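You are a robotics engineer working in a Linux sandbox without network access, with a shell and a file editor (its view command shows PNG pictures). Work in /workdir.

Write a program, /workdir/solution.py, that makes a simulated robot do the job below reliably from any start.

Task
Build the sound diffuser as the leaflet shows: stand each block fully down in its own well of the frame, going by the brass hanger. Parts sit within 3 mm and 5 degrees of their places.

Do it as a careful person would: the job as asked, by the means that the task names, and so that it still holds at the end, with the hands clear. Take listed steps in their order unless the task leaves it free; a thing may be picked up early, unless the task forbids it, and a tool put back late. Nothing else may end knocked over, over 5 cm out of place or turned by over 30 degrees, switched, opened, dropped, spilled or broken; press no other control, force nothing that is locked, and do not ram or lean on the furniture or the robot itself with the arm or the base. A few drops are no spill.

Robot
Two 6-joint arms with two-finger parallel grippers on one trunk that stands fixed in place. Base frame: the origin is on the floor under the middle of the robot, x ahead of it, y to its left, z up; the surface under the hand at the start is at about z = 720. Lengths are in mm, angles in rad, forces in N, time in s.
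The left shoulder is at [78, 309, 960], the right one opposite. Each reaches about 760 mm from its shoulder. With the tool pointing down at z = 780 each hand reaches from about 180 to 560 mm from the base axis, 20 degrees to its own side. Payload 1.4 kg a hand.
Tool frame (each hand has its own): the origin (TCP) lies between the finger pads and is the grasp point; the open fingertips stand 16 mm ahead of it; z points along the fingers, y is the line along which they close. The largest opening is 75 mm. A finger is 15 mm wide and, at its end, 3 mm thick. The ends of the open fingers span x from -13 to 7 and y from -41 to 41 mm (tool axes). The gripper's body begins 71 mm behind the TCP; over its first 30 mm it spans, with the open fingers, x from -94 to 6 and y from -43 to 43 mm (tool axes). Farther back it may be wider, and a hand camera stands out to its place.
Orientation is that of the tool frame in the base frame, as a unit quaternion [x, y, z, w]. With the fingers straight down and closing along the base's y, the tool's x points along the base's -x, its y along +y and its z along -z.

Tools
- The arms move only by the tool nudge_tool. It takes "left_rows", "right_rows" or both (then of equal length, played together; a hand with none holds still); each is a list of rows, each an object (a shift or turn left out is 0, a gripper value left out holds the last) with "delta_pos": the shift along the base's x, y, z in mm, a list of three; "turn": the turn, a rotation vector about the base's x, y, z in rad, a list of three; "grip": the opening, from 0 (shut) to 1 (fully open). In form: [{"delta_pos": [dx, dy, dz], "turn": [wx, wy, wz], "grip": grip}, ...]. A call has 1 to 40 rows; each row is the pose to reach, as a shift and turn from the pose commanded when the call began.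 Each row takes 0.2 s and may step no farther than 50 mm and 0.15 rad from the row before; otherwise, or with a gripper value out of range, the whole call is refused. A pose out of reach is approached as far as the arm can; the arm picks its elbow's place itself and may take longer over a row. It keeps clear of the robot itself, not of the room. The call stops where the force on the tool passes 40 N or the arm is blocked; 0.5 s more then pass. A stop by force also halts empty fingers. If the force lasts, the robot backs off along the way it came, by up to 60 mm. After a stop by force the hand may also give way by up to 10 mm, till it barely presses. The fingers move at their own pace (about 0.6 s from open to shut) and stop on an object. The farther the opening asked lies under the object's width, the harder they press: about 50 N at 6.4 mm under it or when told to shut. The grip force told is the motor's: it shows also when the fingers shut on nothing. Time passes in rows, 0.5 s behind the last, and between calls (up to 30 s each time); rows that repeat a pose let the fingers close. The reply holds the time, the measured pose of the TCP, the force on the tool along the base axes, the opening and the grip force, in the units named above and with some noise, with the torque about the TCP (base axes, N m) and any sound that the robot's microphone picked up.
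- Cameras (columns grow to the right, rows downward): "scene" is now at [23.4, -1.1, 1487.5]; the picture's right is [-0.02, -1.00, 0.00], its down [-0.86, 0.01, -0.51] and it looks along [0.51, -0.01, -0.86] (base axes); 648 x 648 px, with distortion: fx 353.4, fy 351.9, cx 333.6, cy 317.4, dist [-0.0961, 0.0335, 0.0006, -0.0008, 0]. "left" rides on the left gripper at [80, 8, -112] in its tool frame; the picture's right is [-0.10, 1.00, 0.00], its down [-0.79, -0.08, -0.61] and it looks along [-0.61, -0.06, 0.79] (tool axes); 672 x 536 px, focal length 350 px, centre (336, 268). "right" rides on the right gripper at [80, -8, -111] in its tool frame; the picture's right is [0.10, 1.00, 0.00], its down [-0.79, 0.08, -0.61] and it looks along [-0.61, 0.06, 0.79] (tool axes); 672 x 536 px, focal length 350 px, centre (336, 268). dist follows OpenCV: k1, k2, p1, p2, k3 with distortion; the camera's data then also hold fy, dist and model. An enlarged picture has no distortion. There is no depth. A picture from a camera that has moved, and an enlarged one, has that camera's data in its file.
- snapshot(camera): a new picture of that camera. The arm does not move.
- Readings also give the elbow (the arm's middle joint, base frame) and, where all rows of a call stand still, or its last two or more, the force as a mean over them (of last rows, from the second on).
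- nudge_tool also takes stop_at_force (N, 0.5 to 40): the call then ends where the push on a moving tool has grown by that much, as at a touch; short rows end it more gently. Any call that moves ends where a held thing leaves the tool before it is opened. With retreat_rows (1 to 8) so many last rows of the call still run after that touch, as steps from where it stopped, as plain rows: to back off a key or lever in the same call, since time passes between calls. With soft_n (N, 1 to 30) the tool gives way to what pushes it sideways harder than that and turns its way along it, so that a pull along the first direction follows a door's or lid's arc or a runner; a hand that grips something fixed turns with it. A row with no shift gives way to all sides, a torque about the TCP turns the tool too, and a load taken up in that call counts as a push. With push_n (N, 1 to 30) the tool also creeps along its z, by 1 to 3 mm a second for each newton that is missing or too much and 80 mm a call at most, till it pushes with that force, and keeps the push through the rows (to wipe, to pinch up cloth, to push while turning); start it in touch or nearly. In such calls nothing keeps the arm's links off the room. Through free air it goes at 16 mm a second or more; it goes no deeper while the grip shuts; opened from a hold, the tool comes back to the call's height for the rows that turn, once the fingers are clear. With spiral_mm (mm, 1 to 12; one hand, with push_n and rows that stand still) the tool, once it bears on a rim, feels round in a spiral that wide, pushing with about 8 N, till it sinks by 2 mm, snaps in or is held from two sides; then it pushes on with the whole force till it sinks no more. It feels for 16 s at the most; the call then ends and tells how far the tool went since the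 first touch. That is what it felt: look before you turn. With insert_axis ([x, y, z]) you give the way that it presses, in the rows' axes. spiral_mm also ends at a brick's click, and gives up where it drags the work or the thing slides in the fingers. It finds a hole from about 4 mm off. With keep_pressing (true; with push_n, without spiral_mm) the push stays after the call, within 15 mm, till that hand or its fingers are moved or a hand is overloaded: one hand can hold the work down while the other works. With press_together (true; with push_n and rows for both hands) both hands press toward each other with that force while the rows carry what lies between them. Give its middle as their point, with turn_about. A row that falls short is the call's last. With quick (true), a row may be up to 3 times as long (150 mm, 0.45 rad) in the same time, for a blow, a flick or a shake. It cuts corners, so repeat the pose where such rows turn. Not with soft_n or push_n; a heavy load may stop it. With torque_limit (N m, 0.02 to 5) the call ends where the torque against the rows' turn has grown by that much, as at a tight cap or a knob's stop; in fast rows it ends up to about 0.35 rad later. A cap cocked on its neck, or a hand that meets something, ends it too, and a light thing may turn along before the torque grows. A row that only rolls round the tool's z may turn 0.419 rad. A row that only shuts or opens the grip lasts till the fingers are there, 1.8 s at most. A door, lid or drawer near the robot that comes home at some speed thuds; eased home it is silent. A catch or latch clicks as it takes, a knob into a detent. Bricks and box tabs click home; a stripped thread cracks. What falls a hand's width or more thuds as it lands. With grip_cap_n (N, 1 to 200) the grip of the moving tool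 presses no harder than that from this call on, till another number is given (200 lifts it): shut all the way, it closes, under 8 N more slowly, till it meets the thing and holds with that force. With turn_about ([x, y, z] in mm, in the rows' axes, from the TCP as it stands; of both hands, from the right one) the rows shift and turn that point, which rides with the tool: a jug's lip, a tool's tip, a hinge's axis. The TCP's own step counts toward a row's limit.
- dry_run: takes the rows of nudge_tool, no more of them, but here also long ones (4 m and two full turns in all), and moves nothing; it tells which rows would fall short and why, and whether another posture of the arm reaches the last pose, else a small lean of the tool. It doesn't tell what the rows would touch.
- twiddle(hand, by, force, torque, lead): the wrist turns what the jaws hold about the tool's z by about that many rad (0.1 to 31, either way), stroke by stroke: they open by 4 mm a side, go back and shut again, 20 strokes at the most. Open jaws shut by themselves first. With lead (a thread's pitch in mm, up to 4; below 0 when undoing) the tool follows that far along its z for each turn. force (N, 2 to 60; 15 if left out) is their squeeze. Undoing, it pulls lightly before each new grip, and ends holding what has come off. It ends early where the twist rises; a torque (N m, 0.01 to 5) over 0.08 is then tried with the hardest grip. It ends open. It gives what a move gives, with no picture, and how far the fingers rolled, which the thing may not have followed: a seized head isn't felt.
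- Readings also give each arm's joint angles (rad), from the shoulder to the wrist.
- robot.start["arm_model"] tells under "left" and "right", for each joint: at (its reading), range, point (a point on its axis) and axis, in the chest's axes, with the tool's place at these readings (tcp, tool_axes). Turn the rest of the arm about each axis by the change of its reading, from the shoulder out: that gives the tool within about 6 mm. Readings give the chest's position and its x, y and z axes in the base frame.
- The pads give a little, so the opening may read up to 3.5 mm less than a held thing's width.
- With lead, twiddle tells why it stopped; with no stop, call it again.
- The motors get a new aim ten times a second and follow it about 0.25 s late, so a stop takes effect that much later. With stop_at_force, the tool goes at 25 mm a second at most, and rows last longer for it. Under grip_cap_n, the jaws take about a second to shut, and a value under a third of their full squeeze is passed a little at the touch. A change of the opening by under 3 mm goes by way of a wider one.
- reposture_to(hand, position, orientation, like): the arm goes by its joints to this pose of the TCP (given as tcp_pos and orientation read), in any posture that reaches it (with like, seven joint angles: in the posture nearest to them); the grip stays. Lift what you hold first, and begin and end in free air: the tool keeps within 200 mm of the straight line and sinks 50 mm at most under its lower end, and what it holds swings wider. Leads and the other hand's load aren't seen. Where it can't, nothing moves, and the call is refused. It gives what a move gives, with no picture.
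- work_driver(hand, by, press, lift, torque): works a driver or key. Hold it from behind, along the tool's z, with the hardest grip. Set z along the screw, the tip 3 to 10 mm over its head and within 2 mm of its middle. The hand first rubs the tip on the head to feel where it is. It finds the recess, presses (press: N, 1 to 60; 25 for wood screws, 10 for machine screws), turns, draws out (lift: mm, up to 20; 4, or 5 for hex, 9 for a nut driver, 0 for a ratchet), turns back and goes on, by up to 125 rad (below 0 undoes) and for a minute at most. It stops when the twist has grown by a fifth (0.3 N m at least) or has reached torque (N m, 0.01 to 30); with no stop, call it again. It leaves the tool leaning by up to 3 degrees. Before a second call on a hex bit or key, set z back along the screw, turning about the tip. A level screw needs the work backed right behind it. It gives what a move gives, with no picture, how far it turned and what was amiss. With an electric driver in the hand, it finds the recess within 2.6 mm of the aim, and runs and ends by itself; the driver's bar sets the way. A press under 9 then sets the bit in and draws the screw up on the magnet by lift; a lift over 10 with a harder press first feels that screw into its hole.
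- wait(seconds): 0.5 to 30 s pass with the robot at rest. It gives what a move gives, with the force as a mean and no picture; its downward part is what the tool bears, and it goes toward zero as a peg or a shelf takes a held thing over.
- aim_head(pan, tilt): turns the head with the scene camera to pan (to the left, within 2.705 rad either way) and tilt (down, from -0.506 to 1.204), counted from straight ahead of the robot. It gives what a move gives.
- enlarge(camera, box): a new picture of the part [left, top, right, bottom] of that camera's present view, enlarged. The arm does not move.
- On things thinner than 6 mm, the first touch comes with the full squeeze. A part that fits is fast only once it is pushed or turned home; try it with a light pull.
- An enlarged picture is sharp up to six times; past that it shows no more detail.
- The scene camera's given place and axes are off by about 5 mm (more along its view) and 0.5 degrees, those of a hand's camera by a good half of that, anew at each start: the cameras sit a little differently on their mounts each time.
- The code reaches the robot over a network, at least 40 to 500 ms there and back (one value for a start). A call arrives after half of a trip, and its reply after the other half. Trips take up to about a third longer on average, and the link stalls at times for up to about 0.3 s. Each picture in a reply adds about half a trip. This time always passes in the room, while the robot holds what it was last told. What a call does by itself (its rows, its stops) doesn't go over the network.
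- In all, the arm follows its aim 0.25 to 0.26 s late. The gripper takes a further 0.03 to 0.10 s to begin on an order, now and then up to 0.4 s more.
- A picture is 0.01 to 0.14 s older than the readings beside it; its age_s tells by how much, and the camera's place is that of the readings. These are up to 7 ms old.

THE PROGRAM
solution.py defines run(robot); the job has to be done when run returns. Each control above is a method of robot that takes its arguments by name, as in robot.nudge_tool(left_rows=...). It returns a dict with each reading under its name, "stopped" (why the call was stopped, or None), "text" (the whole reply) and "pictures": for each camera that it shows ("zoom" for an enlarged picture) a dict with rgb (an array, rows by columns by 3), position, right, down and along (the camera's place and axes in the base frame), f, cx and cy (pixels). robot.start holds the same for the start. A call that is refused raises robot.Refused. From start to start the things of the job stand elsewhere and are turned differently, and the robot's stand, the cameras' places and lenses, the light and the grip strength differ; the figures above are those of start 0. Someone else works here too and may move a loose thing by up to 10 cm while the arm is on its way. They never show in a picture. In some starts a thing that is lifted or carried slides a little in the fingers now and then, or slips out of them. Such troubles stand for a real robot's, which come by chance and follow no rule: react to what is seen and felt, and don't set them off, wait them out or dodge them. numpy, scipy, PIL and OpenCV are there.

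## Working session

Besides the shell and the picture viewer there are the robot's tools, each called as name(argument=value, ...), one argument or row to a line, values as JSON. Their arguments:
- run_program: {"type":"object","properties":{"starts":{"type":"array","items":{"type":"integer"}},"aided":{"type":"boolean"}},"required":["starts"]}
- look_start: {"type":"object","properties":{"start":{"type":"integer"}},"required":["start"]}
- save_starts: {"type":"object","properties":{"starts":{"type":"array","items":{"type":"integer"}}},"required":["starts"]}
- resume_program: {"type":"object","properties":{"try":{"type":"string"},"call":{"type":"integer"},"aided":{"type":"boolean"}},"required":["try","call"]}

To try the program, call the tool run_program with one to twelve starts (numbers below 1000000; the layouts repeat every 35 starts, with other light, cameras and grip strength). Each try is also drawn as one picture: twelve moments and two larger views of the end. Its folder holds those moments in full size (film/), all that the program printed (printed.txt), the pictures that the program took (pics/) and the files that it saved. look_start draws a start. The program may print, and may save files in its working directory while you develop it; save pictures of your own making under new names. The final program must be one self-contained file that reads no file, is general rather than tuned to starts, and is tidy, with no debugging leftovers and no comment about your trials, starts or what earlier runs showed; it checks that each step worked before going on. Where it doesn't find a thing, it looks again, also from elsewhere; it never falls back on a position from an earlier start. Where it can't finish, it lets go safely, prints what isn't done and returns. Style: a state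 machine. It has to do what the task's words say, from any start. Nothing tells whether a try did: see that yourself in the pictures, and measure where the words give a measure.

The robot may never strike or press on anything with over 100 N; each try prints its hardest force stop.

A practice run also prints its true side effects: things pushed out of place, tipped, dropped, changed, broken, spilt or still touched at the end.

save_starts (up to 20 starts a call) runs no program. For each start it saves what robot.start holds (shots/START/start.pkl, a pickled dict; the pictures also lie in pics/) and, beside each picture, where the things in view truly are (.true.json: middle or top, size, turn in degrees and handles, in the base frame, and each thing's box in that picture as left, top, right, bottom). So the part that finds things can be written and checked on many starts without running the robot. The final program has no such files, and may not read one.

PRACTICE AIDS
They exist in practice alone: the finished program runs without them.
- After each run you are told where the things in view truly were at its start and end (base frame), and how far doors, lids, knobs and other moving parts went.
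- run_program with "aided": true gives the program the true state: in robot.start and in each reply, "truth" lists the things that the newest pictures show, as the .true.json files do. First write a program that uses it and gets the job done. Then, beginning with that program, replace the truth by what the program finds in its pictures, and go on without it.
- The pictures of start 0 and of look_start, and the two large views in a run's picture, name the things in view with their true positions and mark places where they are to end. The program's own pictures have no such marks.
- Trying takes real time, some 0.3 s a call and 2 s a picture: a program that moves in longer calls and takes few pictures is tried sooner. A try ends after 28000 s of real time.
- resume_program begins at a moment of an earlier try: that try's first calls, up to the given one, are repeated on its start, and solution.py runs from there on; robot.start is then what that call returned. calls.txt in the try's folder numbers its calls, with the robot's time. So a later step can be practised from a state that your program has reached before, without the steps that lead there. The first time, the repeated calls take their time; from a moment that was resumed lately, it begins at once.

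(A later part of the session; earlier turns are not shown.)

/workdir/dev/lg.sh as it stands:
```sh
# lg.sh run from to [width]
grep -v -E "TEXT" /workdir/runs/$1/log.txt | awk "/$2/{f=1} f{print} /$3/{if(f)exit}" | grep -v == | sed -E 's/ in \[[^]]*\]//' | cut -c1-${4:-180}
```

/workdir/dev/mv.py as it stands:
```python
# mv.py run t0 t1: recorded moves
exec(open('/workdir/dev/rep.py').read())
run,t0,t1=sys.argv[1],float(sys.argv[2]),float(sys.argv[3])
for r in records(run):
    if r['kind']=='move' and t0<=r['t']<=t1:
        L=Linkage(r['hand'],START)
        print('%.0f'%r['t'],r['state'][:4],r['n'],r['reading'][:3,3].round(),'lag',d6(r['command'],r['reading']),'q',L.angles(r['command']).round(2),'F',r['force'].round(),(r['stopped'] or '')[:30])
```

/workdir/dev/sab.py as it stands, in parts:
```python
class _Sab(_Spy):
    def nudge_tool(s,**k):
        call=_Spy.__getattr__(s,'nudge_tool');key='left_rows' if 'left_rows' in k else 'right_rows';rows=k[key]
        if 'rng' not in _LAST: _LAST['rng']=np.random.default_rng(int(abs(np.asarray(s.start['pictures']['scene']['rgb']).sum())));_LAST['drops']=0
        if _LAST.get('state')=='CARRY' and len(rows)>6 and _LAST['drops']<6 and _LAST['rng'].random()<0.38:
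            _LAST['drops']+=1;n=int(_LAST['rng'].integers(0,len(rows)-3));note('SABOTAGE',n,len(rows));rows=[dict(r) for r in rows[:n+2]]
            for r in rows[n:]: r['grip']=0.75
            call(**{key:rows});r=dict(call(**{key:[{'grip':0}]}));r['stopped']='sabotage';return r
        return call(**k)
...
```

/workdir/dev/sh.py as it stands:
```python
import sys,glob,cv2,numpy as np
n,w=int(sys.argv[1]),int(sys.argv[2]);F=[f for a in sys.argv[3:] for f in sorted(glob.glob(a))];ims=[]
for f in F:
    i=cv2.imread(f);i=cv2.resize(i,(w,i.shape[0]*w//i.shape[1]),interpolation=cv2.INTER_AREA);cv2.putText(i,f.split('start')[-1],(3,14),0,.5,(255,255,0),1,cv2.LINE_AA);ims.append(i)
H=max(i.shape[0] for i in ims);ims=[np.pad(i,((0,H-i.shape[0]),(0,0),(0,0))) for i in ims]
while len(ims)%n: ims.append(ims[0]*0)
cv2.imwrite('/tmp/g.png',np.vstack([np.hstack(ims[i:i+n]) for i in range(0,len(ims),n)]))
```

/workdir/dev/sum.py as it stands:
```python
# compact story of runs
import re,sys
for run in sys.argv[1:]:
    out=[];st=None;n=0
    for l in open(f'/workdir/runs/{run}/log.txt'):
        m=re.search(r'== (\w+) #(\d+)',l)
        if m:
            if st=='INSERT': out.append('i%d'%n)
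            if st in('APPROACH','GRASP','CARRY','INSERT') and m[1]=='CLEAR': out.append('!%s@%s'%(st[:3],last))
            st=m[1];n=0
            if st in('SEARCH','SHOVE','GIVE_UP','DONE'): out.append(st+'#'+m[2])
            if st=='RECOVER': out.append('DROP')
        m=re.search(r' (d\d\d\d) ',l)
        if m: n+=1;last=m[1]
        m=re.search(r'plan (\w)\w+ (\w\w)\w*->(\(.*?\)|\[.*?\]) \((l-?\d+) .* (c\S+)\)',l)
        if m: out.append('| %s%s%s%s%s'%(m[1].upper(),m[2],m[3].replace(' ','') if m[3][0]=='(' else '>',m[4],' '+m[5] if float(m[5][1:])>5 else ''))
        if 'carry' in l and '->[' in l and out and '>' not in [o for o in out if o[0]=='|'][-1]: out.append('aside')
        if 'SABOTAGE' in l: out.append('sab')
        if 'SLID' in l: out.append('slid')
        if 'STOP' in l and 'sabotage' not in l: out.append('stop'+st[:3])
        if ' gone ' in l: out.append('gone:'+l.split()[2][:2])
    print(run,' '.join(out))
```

```bash
cd /workdir && bash dev/lg.sh 011_start9 d029 d036 170; python3 dev/mv.py 011_start9 $(grep d033 runs/011_start9/log.txt | awk '{print $1-12, $1+12}'); python3 dev/sh.py 4 420 runs/012_start8/d11[78]* runs/012_start8/d12[01]*
```

```text
 146 d029 s1.6 *wo98 *ye66 br78 re100 bl96 G [0.2 0.0 11.7 39.8] ERR [0.7 -1.1 -1.0] t0
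 146 carry right yellow->(1, 0) (l40 d18.3 x0.2 dr0 c0.6)
 151 slid? -14 30 (15, 17) [14.7 -0.8 -15.6 -0.4 10.2 0.3]
 151 d030 s2.8 *wo100 *ye65 br100 re100 G [-19.1 0.8 24.5 49.9] foot [14.5 5.6 35.2] rot [0.4 9.0 0.6] Fz0 ERR [16.6 0.2 -8.1] t8
 154 slid? 11 19 (25, 12) [-7.7 0.7 -1.7 0.7 -3.3 0.2]
 154 d031 s2.6 *wo91 *ye75 br91 G [-11.0 0.7 27.5 47.2] foot [-15.8 -3.8 15.8] rot [0.2 0.2 0.7] Fz-2 ERR [8.7 0.2 -10.2] t14
 159 slid? 13 17 (48, 0) [-5.6 0.4 9.4 -0.3 -13.7 0.1]
 159 d032 s2.0 *wo100 *ye97 br100 G [0.5 -0.0 17.8 34.4] foot [-0.1 4.5 52.2] rot [0.3 -13.6 0.6] Fz1 ERR [1.2 0.2 0.4] t15
 162 slid? 28 10 (28, 10) [-0.7 0.0 0.6 -0.2 -0.8 0.0]
 162 d033 s0.0 *wo1 *ye68 br0 G [1.2 -0.1 17.3 34.5] foot [-4.0 -6.1 36.6] rot [-1.9 -0.2 0.0] Fz-2 ERR [-27.7 -15.2 -49.4] t8
 168 d034 [] [545.6 -45.9 738.0] 1007 wo99 ye19 br90w ye98 br96w ye100 re98 bl97 re97 bl98
 168 carry right yellow->(1, 0) (l35 d12.7 x1.2 dr0 c0.9)
 176 slid? 4 22 (54, 0) [2.9 -0.1 -7.2 0.1 -11.7 0.0]
 176 d035 s0.0 *wo3 *ye100 br0 re26 G [3.1 -0.1 24.3 22.7] foot [-6.9 -5.5 58.3] rot [-0.4 -10.8 1.1] Fz0 ERR [-15.1 -8.5 -42.2] t14
 182 d036 [] [545.6 -45.9 738.0] 1007 wo99 ye35 br98w ye100 br94w ye100 re98 bl98 re97 bl98
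151 CARR 17 [610. -58. 830.] lag [ 2.4  2.  -0.3  0.5 -0.5 -0.1] q [0.47 1.12 0.78 0.69 1.86 0.33] F [ 4.  3. -1.] 
154 INSE 4 [580. -64. 813.] lag [ -8.7  -1.5 -11.   -0.2   2.8   0.9] q [0.51 0.89 1.31 0.23 1.95 0.31] F [ 1. -1. -2.] 
157 INSE 3 [586. -62. 835.] lag [ 6.1  2.7  3.6  0.7 -1.6 -0.2] q [0.5  0.87 1.3  0.32 1.92 0.31] F [-0. -1. -2.] 
159 INSE 6 [599. -58. 840.] lag [ 3.4  2.3  8.7  0.5 -1.1 -0. ] q [0.5  0.94 1.17 0.37 1.93 0.31] F [-2. -0.  1.] 
162 INSE 6 [604. -67. 830.] lag [-3.5 -4.5  2.2 -1.8 -0.3  0.2] q [0.46 1.38 0.24 1.07 1.83 0.35] F [ 4.  1. -2.] 
168 CLEA 19 [ 287. -546.  965.] lag [ 4.9  5.2  5.6  1.  -1.7 -1.8] q [-0.76  0.45  1.37  1.42  1.56 -0.8 ] F [-3.  4. -1.] 
```

View /tmp/g.png

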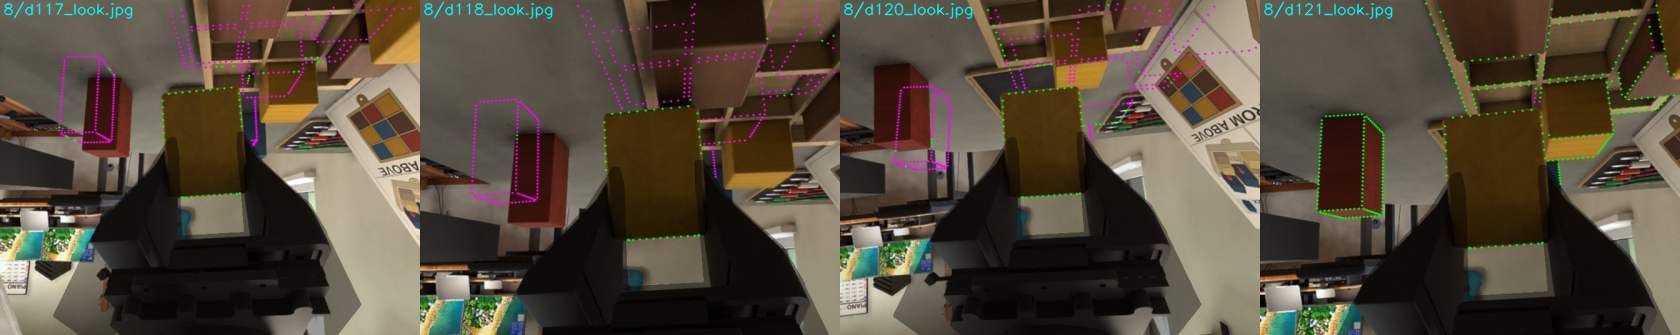

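```bash
cd /workdir && cp solution.py /tmp/solution_sab.py && cat > solution.py <<'E'
import numpy as np
from scipy.spatial.transform import Rotation
np.set_printoptions(precision=2,suppress=True,linewidth=200)
def run(robot):
    def show(tag):
        r=robot.snapshot(camera='left')
        t=[x for x in r['truth'] if x['name'].startswith('yellow') and x['centre'][2]>785]
        R=Rotation.from_quat(r['left_orientation']).as_matrix();p=np.array(r['left_tcp_pos'])
        print(tag,'%.1f'%r['time_s'],p.round(),np.delete(r['left_joint angles'],2),((np.array(t[0]['centre'])-p)@R).round() if t else None)
    for i in range(5): show('rest')
    robot.wait(seconds=3)
    for i in range(3): show('later')
    for k in range(3):
        robot.nudge_tool(left_rows=[{'delta_pos':[-8,8,6]}]*3)
        for i in range(3): show('in%d'%k)
E
```

```text
(no output)
```

resume_program(
  try="012_start8",
  call=375,
  aided=true,
)

```text
start 8: the program crashed; ended at 638 s after 1 calls; force stops 0; side effects: block yellow is still touched; picture: runs/013_start8/film.png
truly, at the start (base frame, mm): diffuser frame middle [541.0, -94.0, 738.0], turned -178.0 degrees; red diffuser block middle [593.0, 96.0, 775.0], turned -90.0 degrees; yellow diffuser block middle [439.0, 134.0, 755.0], turned -90.0 degrees; blue diffuser block middle [516.0, 134.0, 765.0], turned -90.0 degrees; brown diffuser block middle [340.0, 66.0, 740.0], turned 116.0 degrees; blue diffuser block middle [545.0, -348.0, 765.0], turned 0.0 degrees; yellow diffuser block middle [332.0, -221.0, 750.0], turned 155.0 degrees; yellow diffuser block middle [516.0, 58.0, 755.0], turned -90.0 degrees; red diffuser block middle [477.0, -274.0, 775.0], turned 152.0 degrees; brown diffuser block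 middle [359.0, -407.0, 740.0], turned 96.0 degrees; square block tray middle [494.0, -308.0, 726.0], turned -85.0 degrees; orange t-shirt middle [648.0, 372.0, 755.0], its own corners (two of the hem, then the upper outer ends) [[653.0, 452.0, 722.0], [671.0, 377.0, 721.0], [550.0, 355.0, 721.0], [721.0, 432.0, 723.0]], the middle of its top edge [596.0, 280.0, 722.0], 17% lying open
truly, at the end (base frame, mm): diffuser frame middle [541.0, -94.0, 738.0], turned -178.0 degrees; red diffuser block middle [593.0, 96.0, 775.0], turned -90.0 degrees; yellow diffuser block middle [544.0, -158.0, 768.0], turned -177.0 degrees; blue diffuser block middle [516.0, 134.0, 765.0], turned -90.0 degrees; brown diffuser block middle [490.0, -60.0, 758.0], turned 92.0 degrees; blue diffuser block middle [545.0, -349.0, 765.0], turned 0.0 degrees; yellow diffuser block middle [591.0, -55.0, 768.0], turned 92.0 degrees; yellow diffuser block middle [475.0, -94.0, 824.0], turned 92.0 degrees; red diffuser block middle [329.0, -240.0, 770.0], turned 180.0 degrees; brown diffuser block middle [592.0, -106.0, 758.0], turned 92.0 degrees; long block tray middle [516.0, 96.0, 726.0], turned -90.0 degrees; square block tray middle [493.0, -308.0, 726.0], turned -85.0 degrees; diffuser leaflet middle [762.0, -113.0, 853.0], turned -88.0 degrees; white patch plug middle [716.0, -384.0, 732.0], turned -90.0 degrees; white patch plug middle [716.0, -422.0, 732.0], turned -90.0 degrees
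Traceback (most recent call last):
  File "solution.py", line 10, in run
    for i in range(5): show('rest')
                       ~~~~^^^^^^^^
  File "solution.py", line 8, in show
    R=Rotation.from_quat(r['left_orientation']).as_matrix();p=np.array(r['left_tcp_pos'])
                         ~^^^^^^^^^^^^^^^^^^^^
KeyError: 'left_orientation'
```

```bash
cd /workdir && sed -i "s/        r=robot.snapshot(camera='left')/        r=dict(robot.wait(seconds=0.5));r['truth']=robot.snapshot(camera='left')['truth']/" solution.py
```

```text
(no output)
```

resume_program(
  try="012_start8",
  call=375,
  aided=true,
)

```text
start 8: the program ran to its end; ended at 671 s after 38 calls; force stops 0; side effects: block yellow is still touched; picture: runs/014_start8/film.png
truly, at the start (base frame, mm): diffuser frame middle [541.0, -94.0, 738.0], turned -178.0 degrees; red diffuser block middle [593.0, 96.0, 775.0], turned -90.0 degrees; yellow diffuser block middle [439.0, 134.0, 755.0], turned -90.0 degrees; blue diffuser block middle [516.0, 134.0, 765.0], turned -90.0 degrees; brown diffuser block middle [340.0, 66.0, 740.0], turned 116.0 degrees; blue diffuser block middle [545.0, -348.0, 765.0], turned 0.0 degrees; yellow diffuser block middle [332.0, -221.0, 750.0], turned 155.0 degrees; yellow diffuser block middle [516.0, 58.0, 755.0], turned -90.0 degrees; red diffuser block middle [477.0, -274.0, 775.0], turned 152.0 degrees; brown diffuser block middle [359.0, -407.0, 740.0], turned 96.0 degrees; square block tray middle [494.0, -308.0, 726.0], turned -85.0 degrees; orange t-shirt middle [648.0, 372.0, 755.0], its own corners (two of the hem, then the upper outer ends) [[653.0, 452.0, 722.0], [671.0, 377.0, 721.0], [550.0, 355.0, 721.0], [721.0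, 432.0, 723.0]], the middle of its top edge [596.0, 280.0, 722.0], 17% lying open
truly, at the end (base frame, mm): diffuser frame middle [541.0, -94.0, 738.0], turned -178.0 degrees; red diffuser block middle [593.0, 96.0, 775.0], turned -90.0 degrees; yellow diffuser block middle [544.0, -158.0, 768.0], turned -177.0 degrees; blue diffuser block middle [516.0, 134.0, 765.0], turned -90.0 degrees; brown diffuser block middle [491.0, -60.0, 760.0], turned 92.0 degrees; blue diffuser block middle [545.0, -349.0, 765.0], turned 0.0 degrees; yellow diffuser block middle [591.0, -55.0, 768.0], turned 92.0 degrees; yellow diffuser block middle [459.0, -82.0, 839.0], turned 92.0 degrees; red diffuser block middle [329.0, -240.0, 770.0], turned 180.0 degrees; brown diffuser block middle [592.0, -106.0, 758.0], turned 92.0 degrees; long block tray middle [516.0, 96.0, 726.0], turned -90.0 degrees; square block tray middle [493.0, -308.0, 726.0], turned -85.0 degrees; diffuser leaflet middle [762.0, -113.0, 853.0], turned -88.0 degrees; white patch plug middle [716.0, -384.0, 732.0], turned -90.0 degrees; white patch plug middle [716.0, -422.0, 732.0], turned -90.0 degrees
rest 639.2 [497. -91. 828.] [ 0.62  1.28  0.47  1.    0.99 -0.73] [  3. -22.   6.]
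rest 640.7 [497. -91. 828.] [ 0.62  1.28  0.47  1.    0.99 -0.73] [  3. -22.   6.]
rest 642.1 [497. -91. 828.] [ 0.62  1.28  0.47  1.    0.99 -0.73] [  3. -22.   6.]
rest 643.6 [497. -91. 828.] [ 0.62  1.28  0.47  1.    0.99 -0.73] [  3. -22.   6.]
rest 645.1 [497. -91. 828.] [ 0.62  1.28  0.47  1.    0.99 -0.73] [  3. -22.   6.]
later 650.4 [497. -91. 828.] [ 0.62  1.28  0.46  1.    0.99 -0.73] [  3. -22.   6.]
later 651.8 [497. -91. 828.] [ 0.62  1.28  0.46  1.    0.99 -0.73] [  3. -22.   6.]
later 653.4 [497. -91. 828.] [ 0.62  1.28  0.46  1.    0.99 -0.73] [  3. -22.   6.]
in0 656.1 [478. -78. 829.] [ 0.62  1.16  0.69  0.95  0.98 -0.73] [  2. -16.  16.]
in0 657.5 [486. -82. 833.] [ 0.61  1.16  0.68  0.92  0.99 -0.73] [ -6. -14.  11.]
in0 659.0 [486. -82. 833.] [ 0.61  1.16  0.68  0.92  0.99 -0.73] [ -6. -15.  11.]
in1 661.8 [477. -73. 834.] [ 0.61  1.08  0.83  0.87  0.99 -0.73] [ -8. -13.  12.]
in1 663.4 [478. -74. 834.] [ 0.61  1.08  0.83  0.87  0.99 -0.73] [ -8. -13.  12.]
in1 664.8 [478. -74. 835.] [ 0.61  1.08  0.83  0.87  0.99 -0.73] [ -7. -13.  13.]
in2 667.6 [470. -66. 842.] [ 0.61  1.01  0.93  0.83  0.99 -0.74] [ -9. -12.  13.]
in2 669.1 [470. -66. 842.] [ 0.61  1.01  0.93  0.83  0.99 -0.74] [ -9. -12.  13.]
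in2 670.5 [470. -66. 842.] [ 0.61  1.01  0.93  0.83  0.99 -0.74] [ -9. -12.  13.]
```

```bash
cd /workdir && cat runs/012*/log.txt | grep TEXT | sed -E 's/^ *[0-9]+ //; s/[-0-9.]+/N/g' | sort | uniq -c | sort -rn | head -12 | cut -c1-260; cat runs/012*/log.txt | grep STOP | sed -E 's/^ *[0-9]+ //; s/[-0-9.]+/N/g; s/left|right/H/g' | sort | uniq -c | sort -rn | head | cut -c1-200; cat dev/t11.py; cat dev/both.sh
```

```text
    179 TEXT ['stops so far: N']
     59 STOP H N sabotage [N N N] N
     12 STOP H N stopped in row N (H hand): the force on the tool changed by as much as was asked; the  [N N N] N
      6 STOP H N stopped in row N (H hand): the force on the tool changed by as much as was asked; the c [N N N] N
      3 STOP H N stopped in row N (H hand): the held thing H the tool; the commanded pose is now the [N N N] N
      3 STOP H N stopped in row N (H hand): the arm was blocked; the commanded pose is now the measured [N N N] N
      1 STOP H N stopped in row N (H hand): the held thing H the tool; the commanded pose is now the  [N N N] N
      1 STOP H N stopped in row N (H hand): the force on the tool changed by as much as was asked; the [N N N] N
exec(open('/workdir/dev/util.py').read())
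import json
class R: pass
def load(s):
    r=R();r.start=pickle.load(open(f'/workdir/shots/{s}/start.pkl','rb'))
    if s in S: tr=pickle.load(open(f'/workdir/runs/005_start{s}/log.pkl','rb'))['truth']
    else:
        tr={}
        for f in glob.glob(f'/workdir/shots/{s}/pics/*.true.json'):
            for t in json.load(open(f))['things']: tr[t['name'],tuple(t['centre'])]=t
        tr=list(tr.values())
    th=from_truth(tr);sc=Scene();sc.frame=next((t for t in th if t.colour=='wood'),None);sc.blocks=[t for t in th if t.colour!='wood'];sc.bare_spots=bare
    return [Arm(r,h) for h in SIDE],sc
PLAN={(-1, -1): 'brown', (-1, 0): 'red', (-1, 1): 'yellow', (0, -1): 'yellow', (0, 0): 'blue', (0, 1): 'brown', (1, -1): 'blue', (1, 0): 'yellow', (1, 1): 'red'}
bare=grid(spaced(290,390,10),spaced(-450,450,10),[TABLE_Z])
def desc(t):
    g=t.grasp;return '%s%s%s(l%d d%d x%d c%.1f)'%(t.block.colour[:2],t.arm.hand[0].upper(),'' if t.well else '>' if t.push is None else 'PUSH',round(np.arcsin(-g[2,0])/DEG),t.block.half[2]-g[2,3],g[0,3],t.cost)
def play(arms,sc,n=25):
    out=[]
    for it in range(n):
        wells=sorted((w for w in WELLS if not sc.block_in(w) or sc.block_in(w).colour!=PLAN[w]),key=lambda w:(BLOCK_HEIGHT[PLAN[w]],-sc.frame.mouth(w)[0,3]))
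        if not wells:break
        col=PLAN[wells[0]];mov=[b for b in sc.blocks if not b.well or b.well in wells]
        t=next_transfer(arms,sc,[w for w in wells if PLAN[w]==col],[b for b in mov if b.colour==col],mov)
        if not t: out.append(col+' FAIL');break
        out.append(desc(t));t.block.pose=t.target;t.block.well=t.well
    return ' '.join(out)
if MAIN if 'MAIN' in dir() else True:
  for s in [int(a) for a in sys.argv[1:]]:
    arms,sc=load(s);t0=time.time()
    if not sc.frame or len(sc.blocks)<9: print(s,'incomplete');continue
    out=play(arms,sc)
    print(s,'%.0fs'%(time.time()-t0),out,flush=True)
export OMP_NUM_THREADS=1 OPENBLAS_NUM_THREADS=1; (python3 $1 0 1 2 3 4 5 6 7 8 9 > /tmp/a.txt 2>&1 &  python3 $1 10 11 12 13 14 15 16 17 18 19 > /tmp/b.txt 2>&1; wait); tail -n 12 /tmp/a.txt; grep -q Traceback /tmp/a.txt || tail -n 12 /tmp/b.txt
```

```bash
cd /workdir && python3 dev/sum.py 012_start11 012_start17 012_start6 012_start5| cut -c1-1100; bash dev/lg.sh 012_start11 d060 d099 170; cat runs/012_start11/printed.txt | tail -3
```

```text
012_start11 | Rbr(0,1)l25 | Rbr(0,1)l25 i3 | Rbr(-1,-1)l35 i3 | Rye(1,0)l30 sab DROP | Rye(1,0)l35 sab DROP gone:re | Lye(1,0)l45 | Lye(1,0)l45 !APP@d035 gone:ye | Lre>l30 c7.5 sab DROP | Lre>l-5 c7.1 stopSET | Lye>l20 sab DROP | Rye(1,0)l40 sab DROP | Rre>l10 c7.1 sab DROP | Rre>l10 c7.4 stopSET | Rye(1,0)l50 slid i1 !INS@d068 slid i2 slid GIVE_UP#253 stopGIV
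012_start17 SEARCH#7 | Rbr(-1,-1)l45 sab DROP | Rbr(-1,-1)l45 i4 | Rbr(0,1)l55 c6.2 sab DROP | Rbr(0,1)l50 c7.2 !APP@d054 gone:bl SEARCH#193 | Rbr(0,1)l55 c10.2 sab !CAR@d061 stopINS stopINS i16 i11 | Rye(-1,1)l35 i4 | Rye(0,-1)l35 i5 | Rye(1,0)l35 slid i4 | Rbl(0,0)l30 sab DROP | Lbl>l25 stopSET | Rbl(0,0)l30 i5 | Rbl>l-1 c90.1 !APP@d147 gone:bl GIVE_UP#456
012_start6 | Rbr(0,1)l25 | Rbr(0,1)l25 sab DROP | Rbr(0,1)l25 sab DROP | Lbr(0,1)l30 | Lbr(0,1)l30 i3 | Rbr>l22 SHOVE#90 gone:br | Rbr>l-14 SHOVE#102 gone:br | Rbr>l10 SHOVE#114 gone:br | Rbr>l-38 SHOVE#126 gone:br | Rbr>l-40 c11.1 | Rbr(-1,-1)l5 i3 | Rye(1,0)l25 i4 | Rye(0,-1)l25 sab DROP | Lye(0,-1)l45 sab DROP | Lye(0,-1)l55 c6.5 sab DROP | Lye(0,-1)l55 c5.9 slid i8 !INS@d088 i6 !INS@d096 slid i5 | Lbl>l10 c8.5 stopSET | Lye(-1,1)l50 c5.5 sab DROP | Rye>l-45 c10.2 | Rye(-1,1)l10 i4 | Rbl(1,-1)l15 stopCAR DROP | Rbl(1,-1)l15 stopCAR DROP | Rbl(1,-1)l20 i3 | Lbl(0,0)l55 c6.8 i3 | Rre(1,1)l30 i6 | Lre(-1,0)l35 stopCAR DROP | Lre>l-45 c6.6 slid gone:re | Rre(-1,0)l10 i4
012_start5 | Rbr(0,1)l30 | Rbr(0,1)l30 !APP@d006 gone:br | Rbr(0,1)l35 i3 | Rbr(-1,-1)l35 i4 | Rye(1,0)l35 i4 | Rye(0,-1)l40 i4 | Lye(-1,1)l30 | Lye(-1,1)l30 i4 | Rbl(1,-1)l30 sab DROP | Lbl>l20 sab DROP | Lbl>l20 | Rbl(1,-1)l30 i3 | Rre>l15 c11.2 stopSET | Rbl>l-45 c8.6 | Rbl(0,0)l25 i3 | Rre(1,1)l45 i4 | Lre(-1,0)l40 sab DROP | Lre(-1,0)l50 c5.1 !CAR@d121 sab DROP | Lre>l60 c6.8 sab DROP | Lre(-1,0)l50 c5.5 slid i4 i4
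 442 d060 s1.1 *wo100 ye70 *re100 G [-0.8 0.2 27.8 9.8] ERR [-0.2 -0.1 0.2] t0
 442 carry right red->[ 320. -240.  770.] (l10 d22.2 x-0.8 dr0 c0.0)
 446 d061 s0.8 *wo98 br92 br94 bl100 bl96 ye69 *re100 G [-0.9 0.2 27.9 9.7] ERR [-1.1 0.4 0.7] t0
 450 STOP right 7 stopped in row 7 (right hand): the force on the tool changed by as much as was asked; the  [-0.6 1.2 5.0] 44.50
 450 release -18.04 [-0.6 1.2 5.0]
 456 d062 [] [510.5 -69.2 738.0] 794 wo99 br92w br99w bl99 bl100 ye100 ye71 re100 ye78 re98
 456 plan right yellow->(1, 0) (l50 d20.0 x0.0 dr0 c4.2)
 465 d063 s1.8 wo100 br100 br98 *ye61 re100 ERR [-4.0 2.3 8.6] t9
 467 d064 s1.6 wo98 br94 br97 *ye59 re98 ERR [-3.7 2.3 9.0] t9
 471 at grasp [-0.3 0.1 0.1 -0.5 0.3 -0.1]
 474 slid? 4.09 14.12 (18, 18)
 474 d065 s1.0 *wo98 br97 re100 *ye46 G [-0.6 0.6 9.5 49.1] ERR [-4.5 2.9 8.8] t9
 474 carry right yellow->(1, 0) (l49 d20.5 x-0.6 dr0 c1.7)
 480 slid? -5.08 19.01 (24, 12)
 480 SLID [41.2 -4.3 3.4 -0.7 -4.6 0.1]
 480 d066 s0.8 *wo100 br100 *ye62 G [-41.4 0.8 7.7 44.5] ERR [32.0 -3.1 0.0] t78
 480 carry right yellow->(1, 0) (l44 d22.3 x-41.4 dr0 c1.1)
 485 slid? 8.05 10.21 (14, 22)
 485 d067 s1.5 *wo97 br97 br97 bl0 ye98 re100 ye36 *ye66 G [-40.7 0.8 7.2 45.5] foot [4.4 0.4 57.5] rot [-0.5 0.1 -0.3] Fz0 ERR [4.4 31.7 -1.5] t76
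 488 slid? -10.04 21.02 (24, 18)
 488 d068 s1.2 *wo98 br84 br97 ye100 re100 ye47 *ye32 G [-40.7 0.8 7.1 45.4] foot [-0.0 -0.4 36.6] rot [-0.2 0.3 -0.0] Fz1 ERR [4.2 31.7 -1.4] t77
 495 d069 [] [510.5 -69.2 738.0] 797 wo99 br90w br94w bl98 bl100 ye100 ye5 re99 ye69 re99
 495 carry right yellow->(1, 0) (l45 d22.9 x-40.7 dr0 c2.7)
 502 slid? 9.63 10.02 (21, 17)
 502 d070 s0.9 *wo97 br96 br94 bl19 ye99 re100 ye47 *ye66 G [-40.7 0.9 7.3 45.5] foot [6.0 -3.5 54.1] rot [-1.0 -0.3 -1.0] Fz0 ERR [4.9 32.1 -1.9] t76
 505 slid? -2.67 16.01 (28, 15)
 505 d071 s0.5 *wo98 br74 re100 ye49 *ye46 G [-40.8 0.8 7.3 45.5] foot [-2.4 -1.3 34.2] rot [-0.7 0.6 -0.4] Fz0 ERR [3.9 32.2 -1.8] t76
 508 slid? -9.02 21.01 (7, 9)
 508 SLID [-1.1 -6.5 -4.0 -10.2 1.2 0.2]
 508 d072 s1.0 *wo93 br85 br76 ye100 re100 ye48 *ye72 G [-35.6 0.6 5.0 55.7] foot [-1.5 -9.5 -0.8] rot [-10.0 1.5 0.4] Fz1 ERR [3.3 25.7 -5.3] t77
 510 carry right yellow->(1, 0) (l56 d25.0 x-35.6 dr0 c6.5)
 512 slid? -11.98 19.49 (26, 15)
 512 SLID [0.8 9.1 -0.6 -10.6 0.8 0.2]
 512 d073 s1.3 *wo98 br100 br84 bl40 ye97 re100 ye48 *ye78 G [-45.0 0.6 -2.8 66.4] foot [-1.6 4.3 47.1] rot [-11.1 0.8 1.0] Fz0 ERR [3.8 35.0 -1.5] t87
 517 STOP right 18 stopped in row 17 (right hand): the force on the tool changed by as much as was asked; the [1.9 -1.2 0.6] 44.50
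Not done: these blocks are not fully down in their wells: yellow, yellow, yellow, blue, blue, red, red
```

```bash
cd /workdir && python3 dev/sh.py 3 560 runs/012_start11/d06[2456]* runs/012_start11/d06[78]*
```

```text
(no output)
```

View /tmp/g.png

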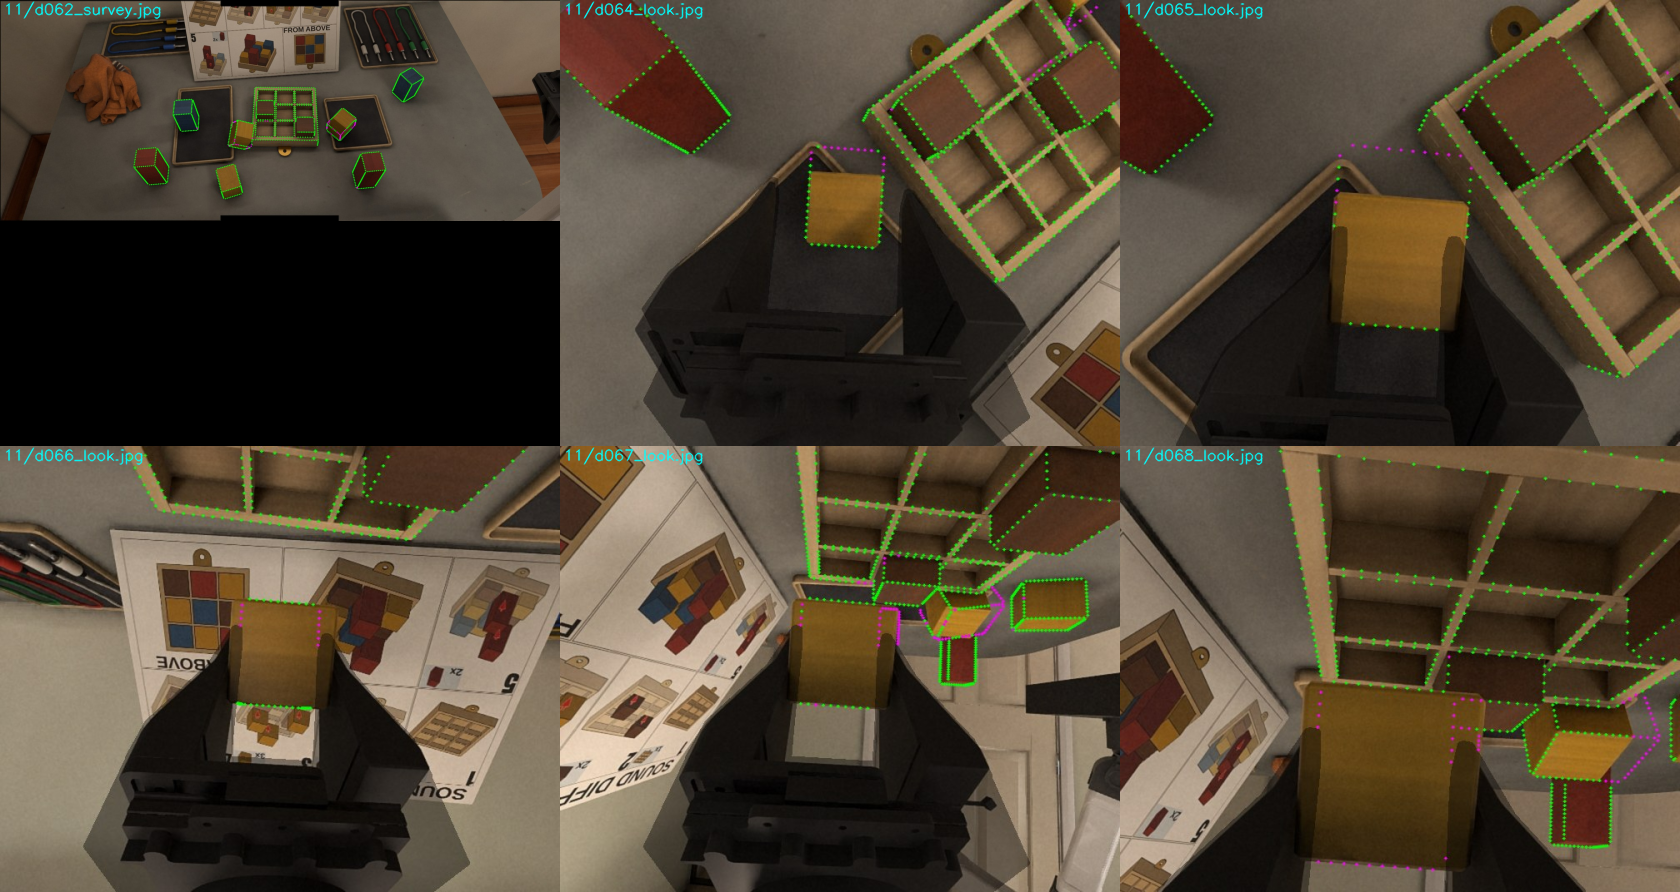

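```bash
cd /workdir && bash dev/lg.sh 012_start17 d144 d199 150; python3 dev/sh.py 2 800 runs/012_start17/d14[78]*; grep -h -E "d[0-9]+ \[" runs/012_start6/log.txt | awk '{print $2,$4,$5}' | uniq -f1 | tr '\n' ';' | cut -c1-700
```

```text
 769 d144 s1.8 wo95 ye100 ye100 ye100 *bl100 re97 br98 bl61 ERR [0.1 0.1 0.0] t0
 774 d145 [] [586.2 -111.1 738.0] 1465 wo86 ye100w br100w ye96w ye94w bl96w re99 re99 br87w bl80
 774 plan right blue->[ 587. -214.  764.] (l-1 d97.7 x-8.5 dr[43.  1.  0.] c90.1)
 784 d146 s1.3 wo93 ye100 ye100 bl100 re100 br98 *bl46 ERR [-6.4 -6.2 -4.3] t19
 787 d147 s0.3 wo92 re100 br96 *bl43 ERR [-5.8 -8.6 2.7] t19
 792 gone blue None 0.16 88
 792 found blue [563.8 -214.3 761.4] 87.78 None 0.77
 792 d148 [] [586.1 -111.0 738.0] 1464 wo86 ye96w br100w ye90w ye96w bl91w re99 re99 br90w bl84
d001 [502.2 -70.0;d062 [502.1 -70.0;d066 [502.2 -70.0;d089 [488.1 -80.7;d097 [475.8 -91.2;d106 [475.7 -91.1;d168 [475.6 -91.2;d177 [475.6 -91.1;d187 [475.7 -91.2;
```

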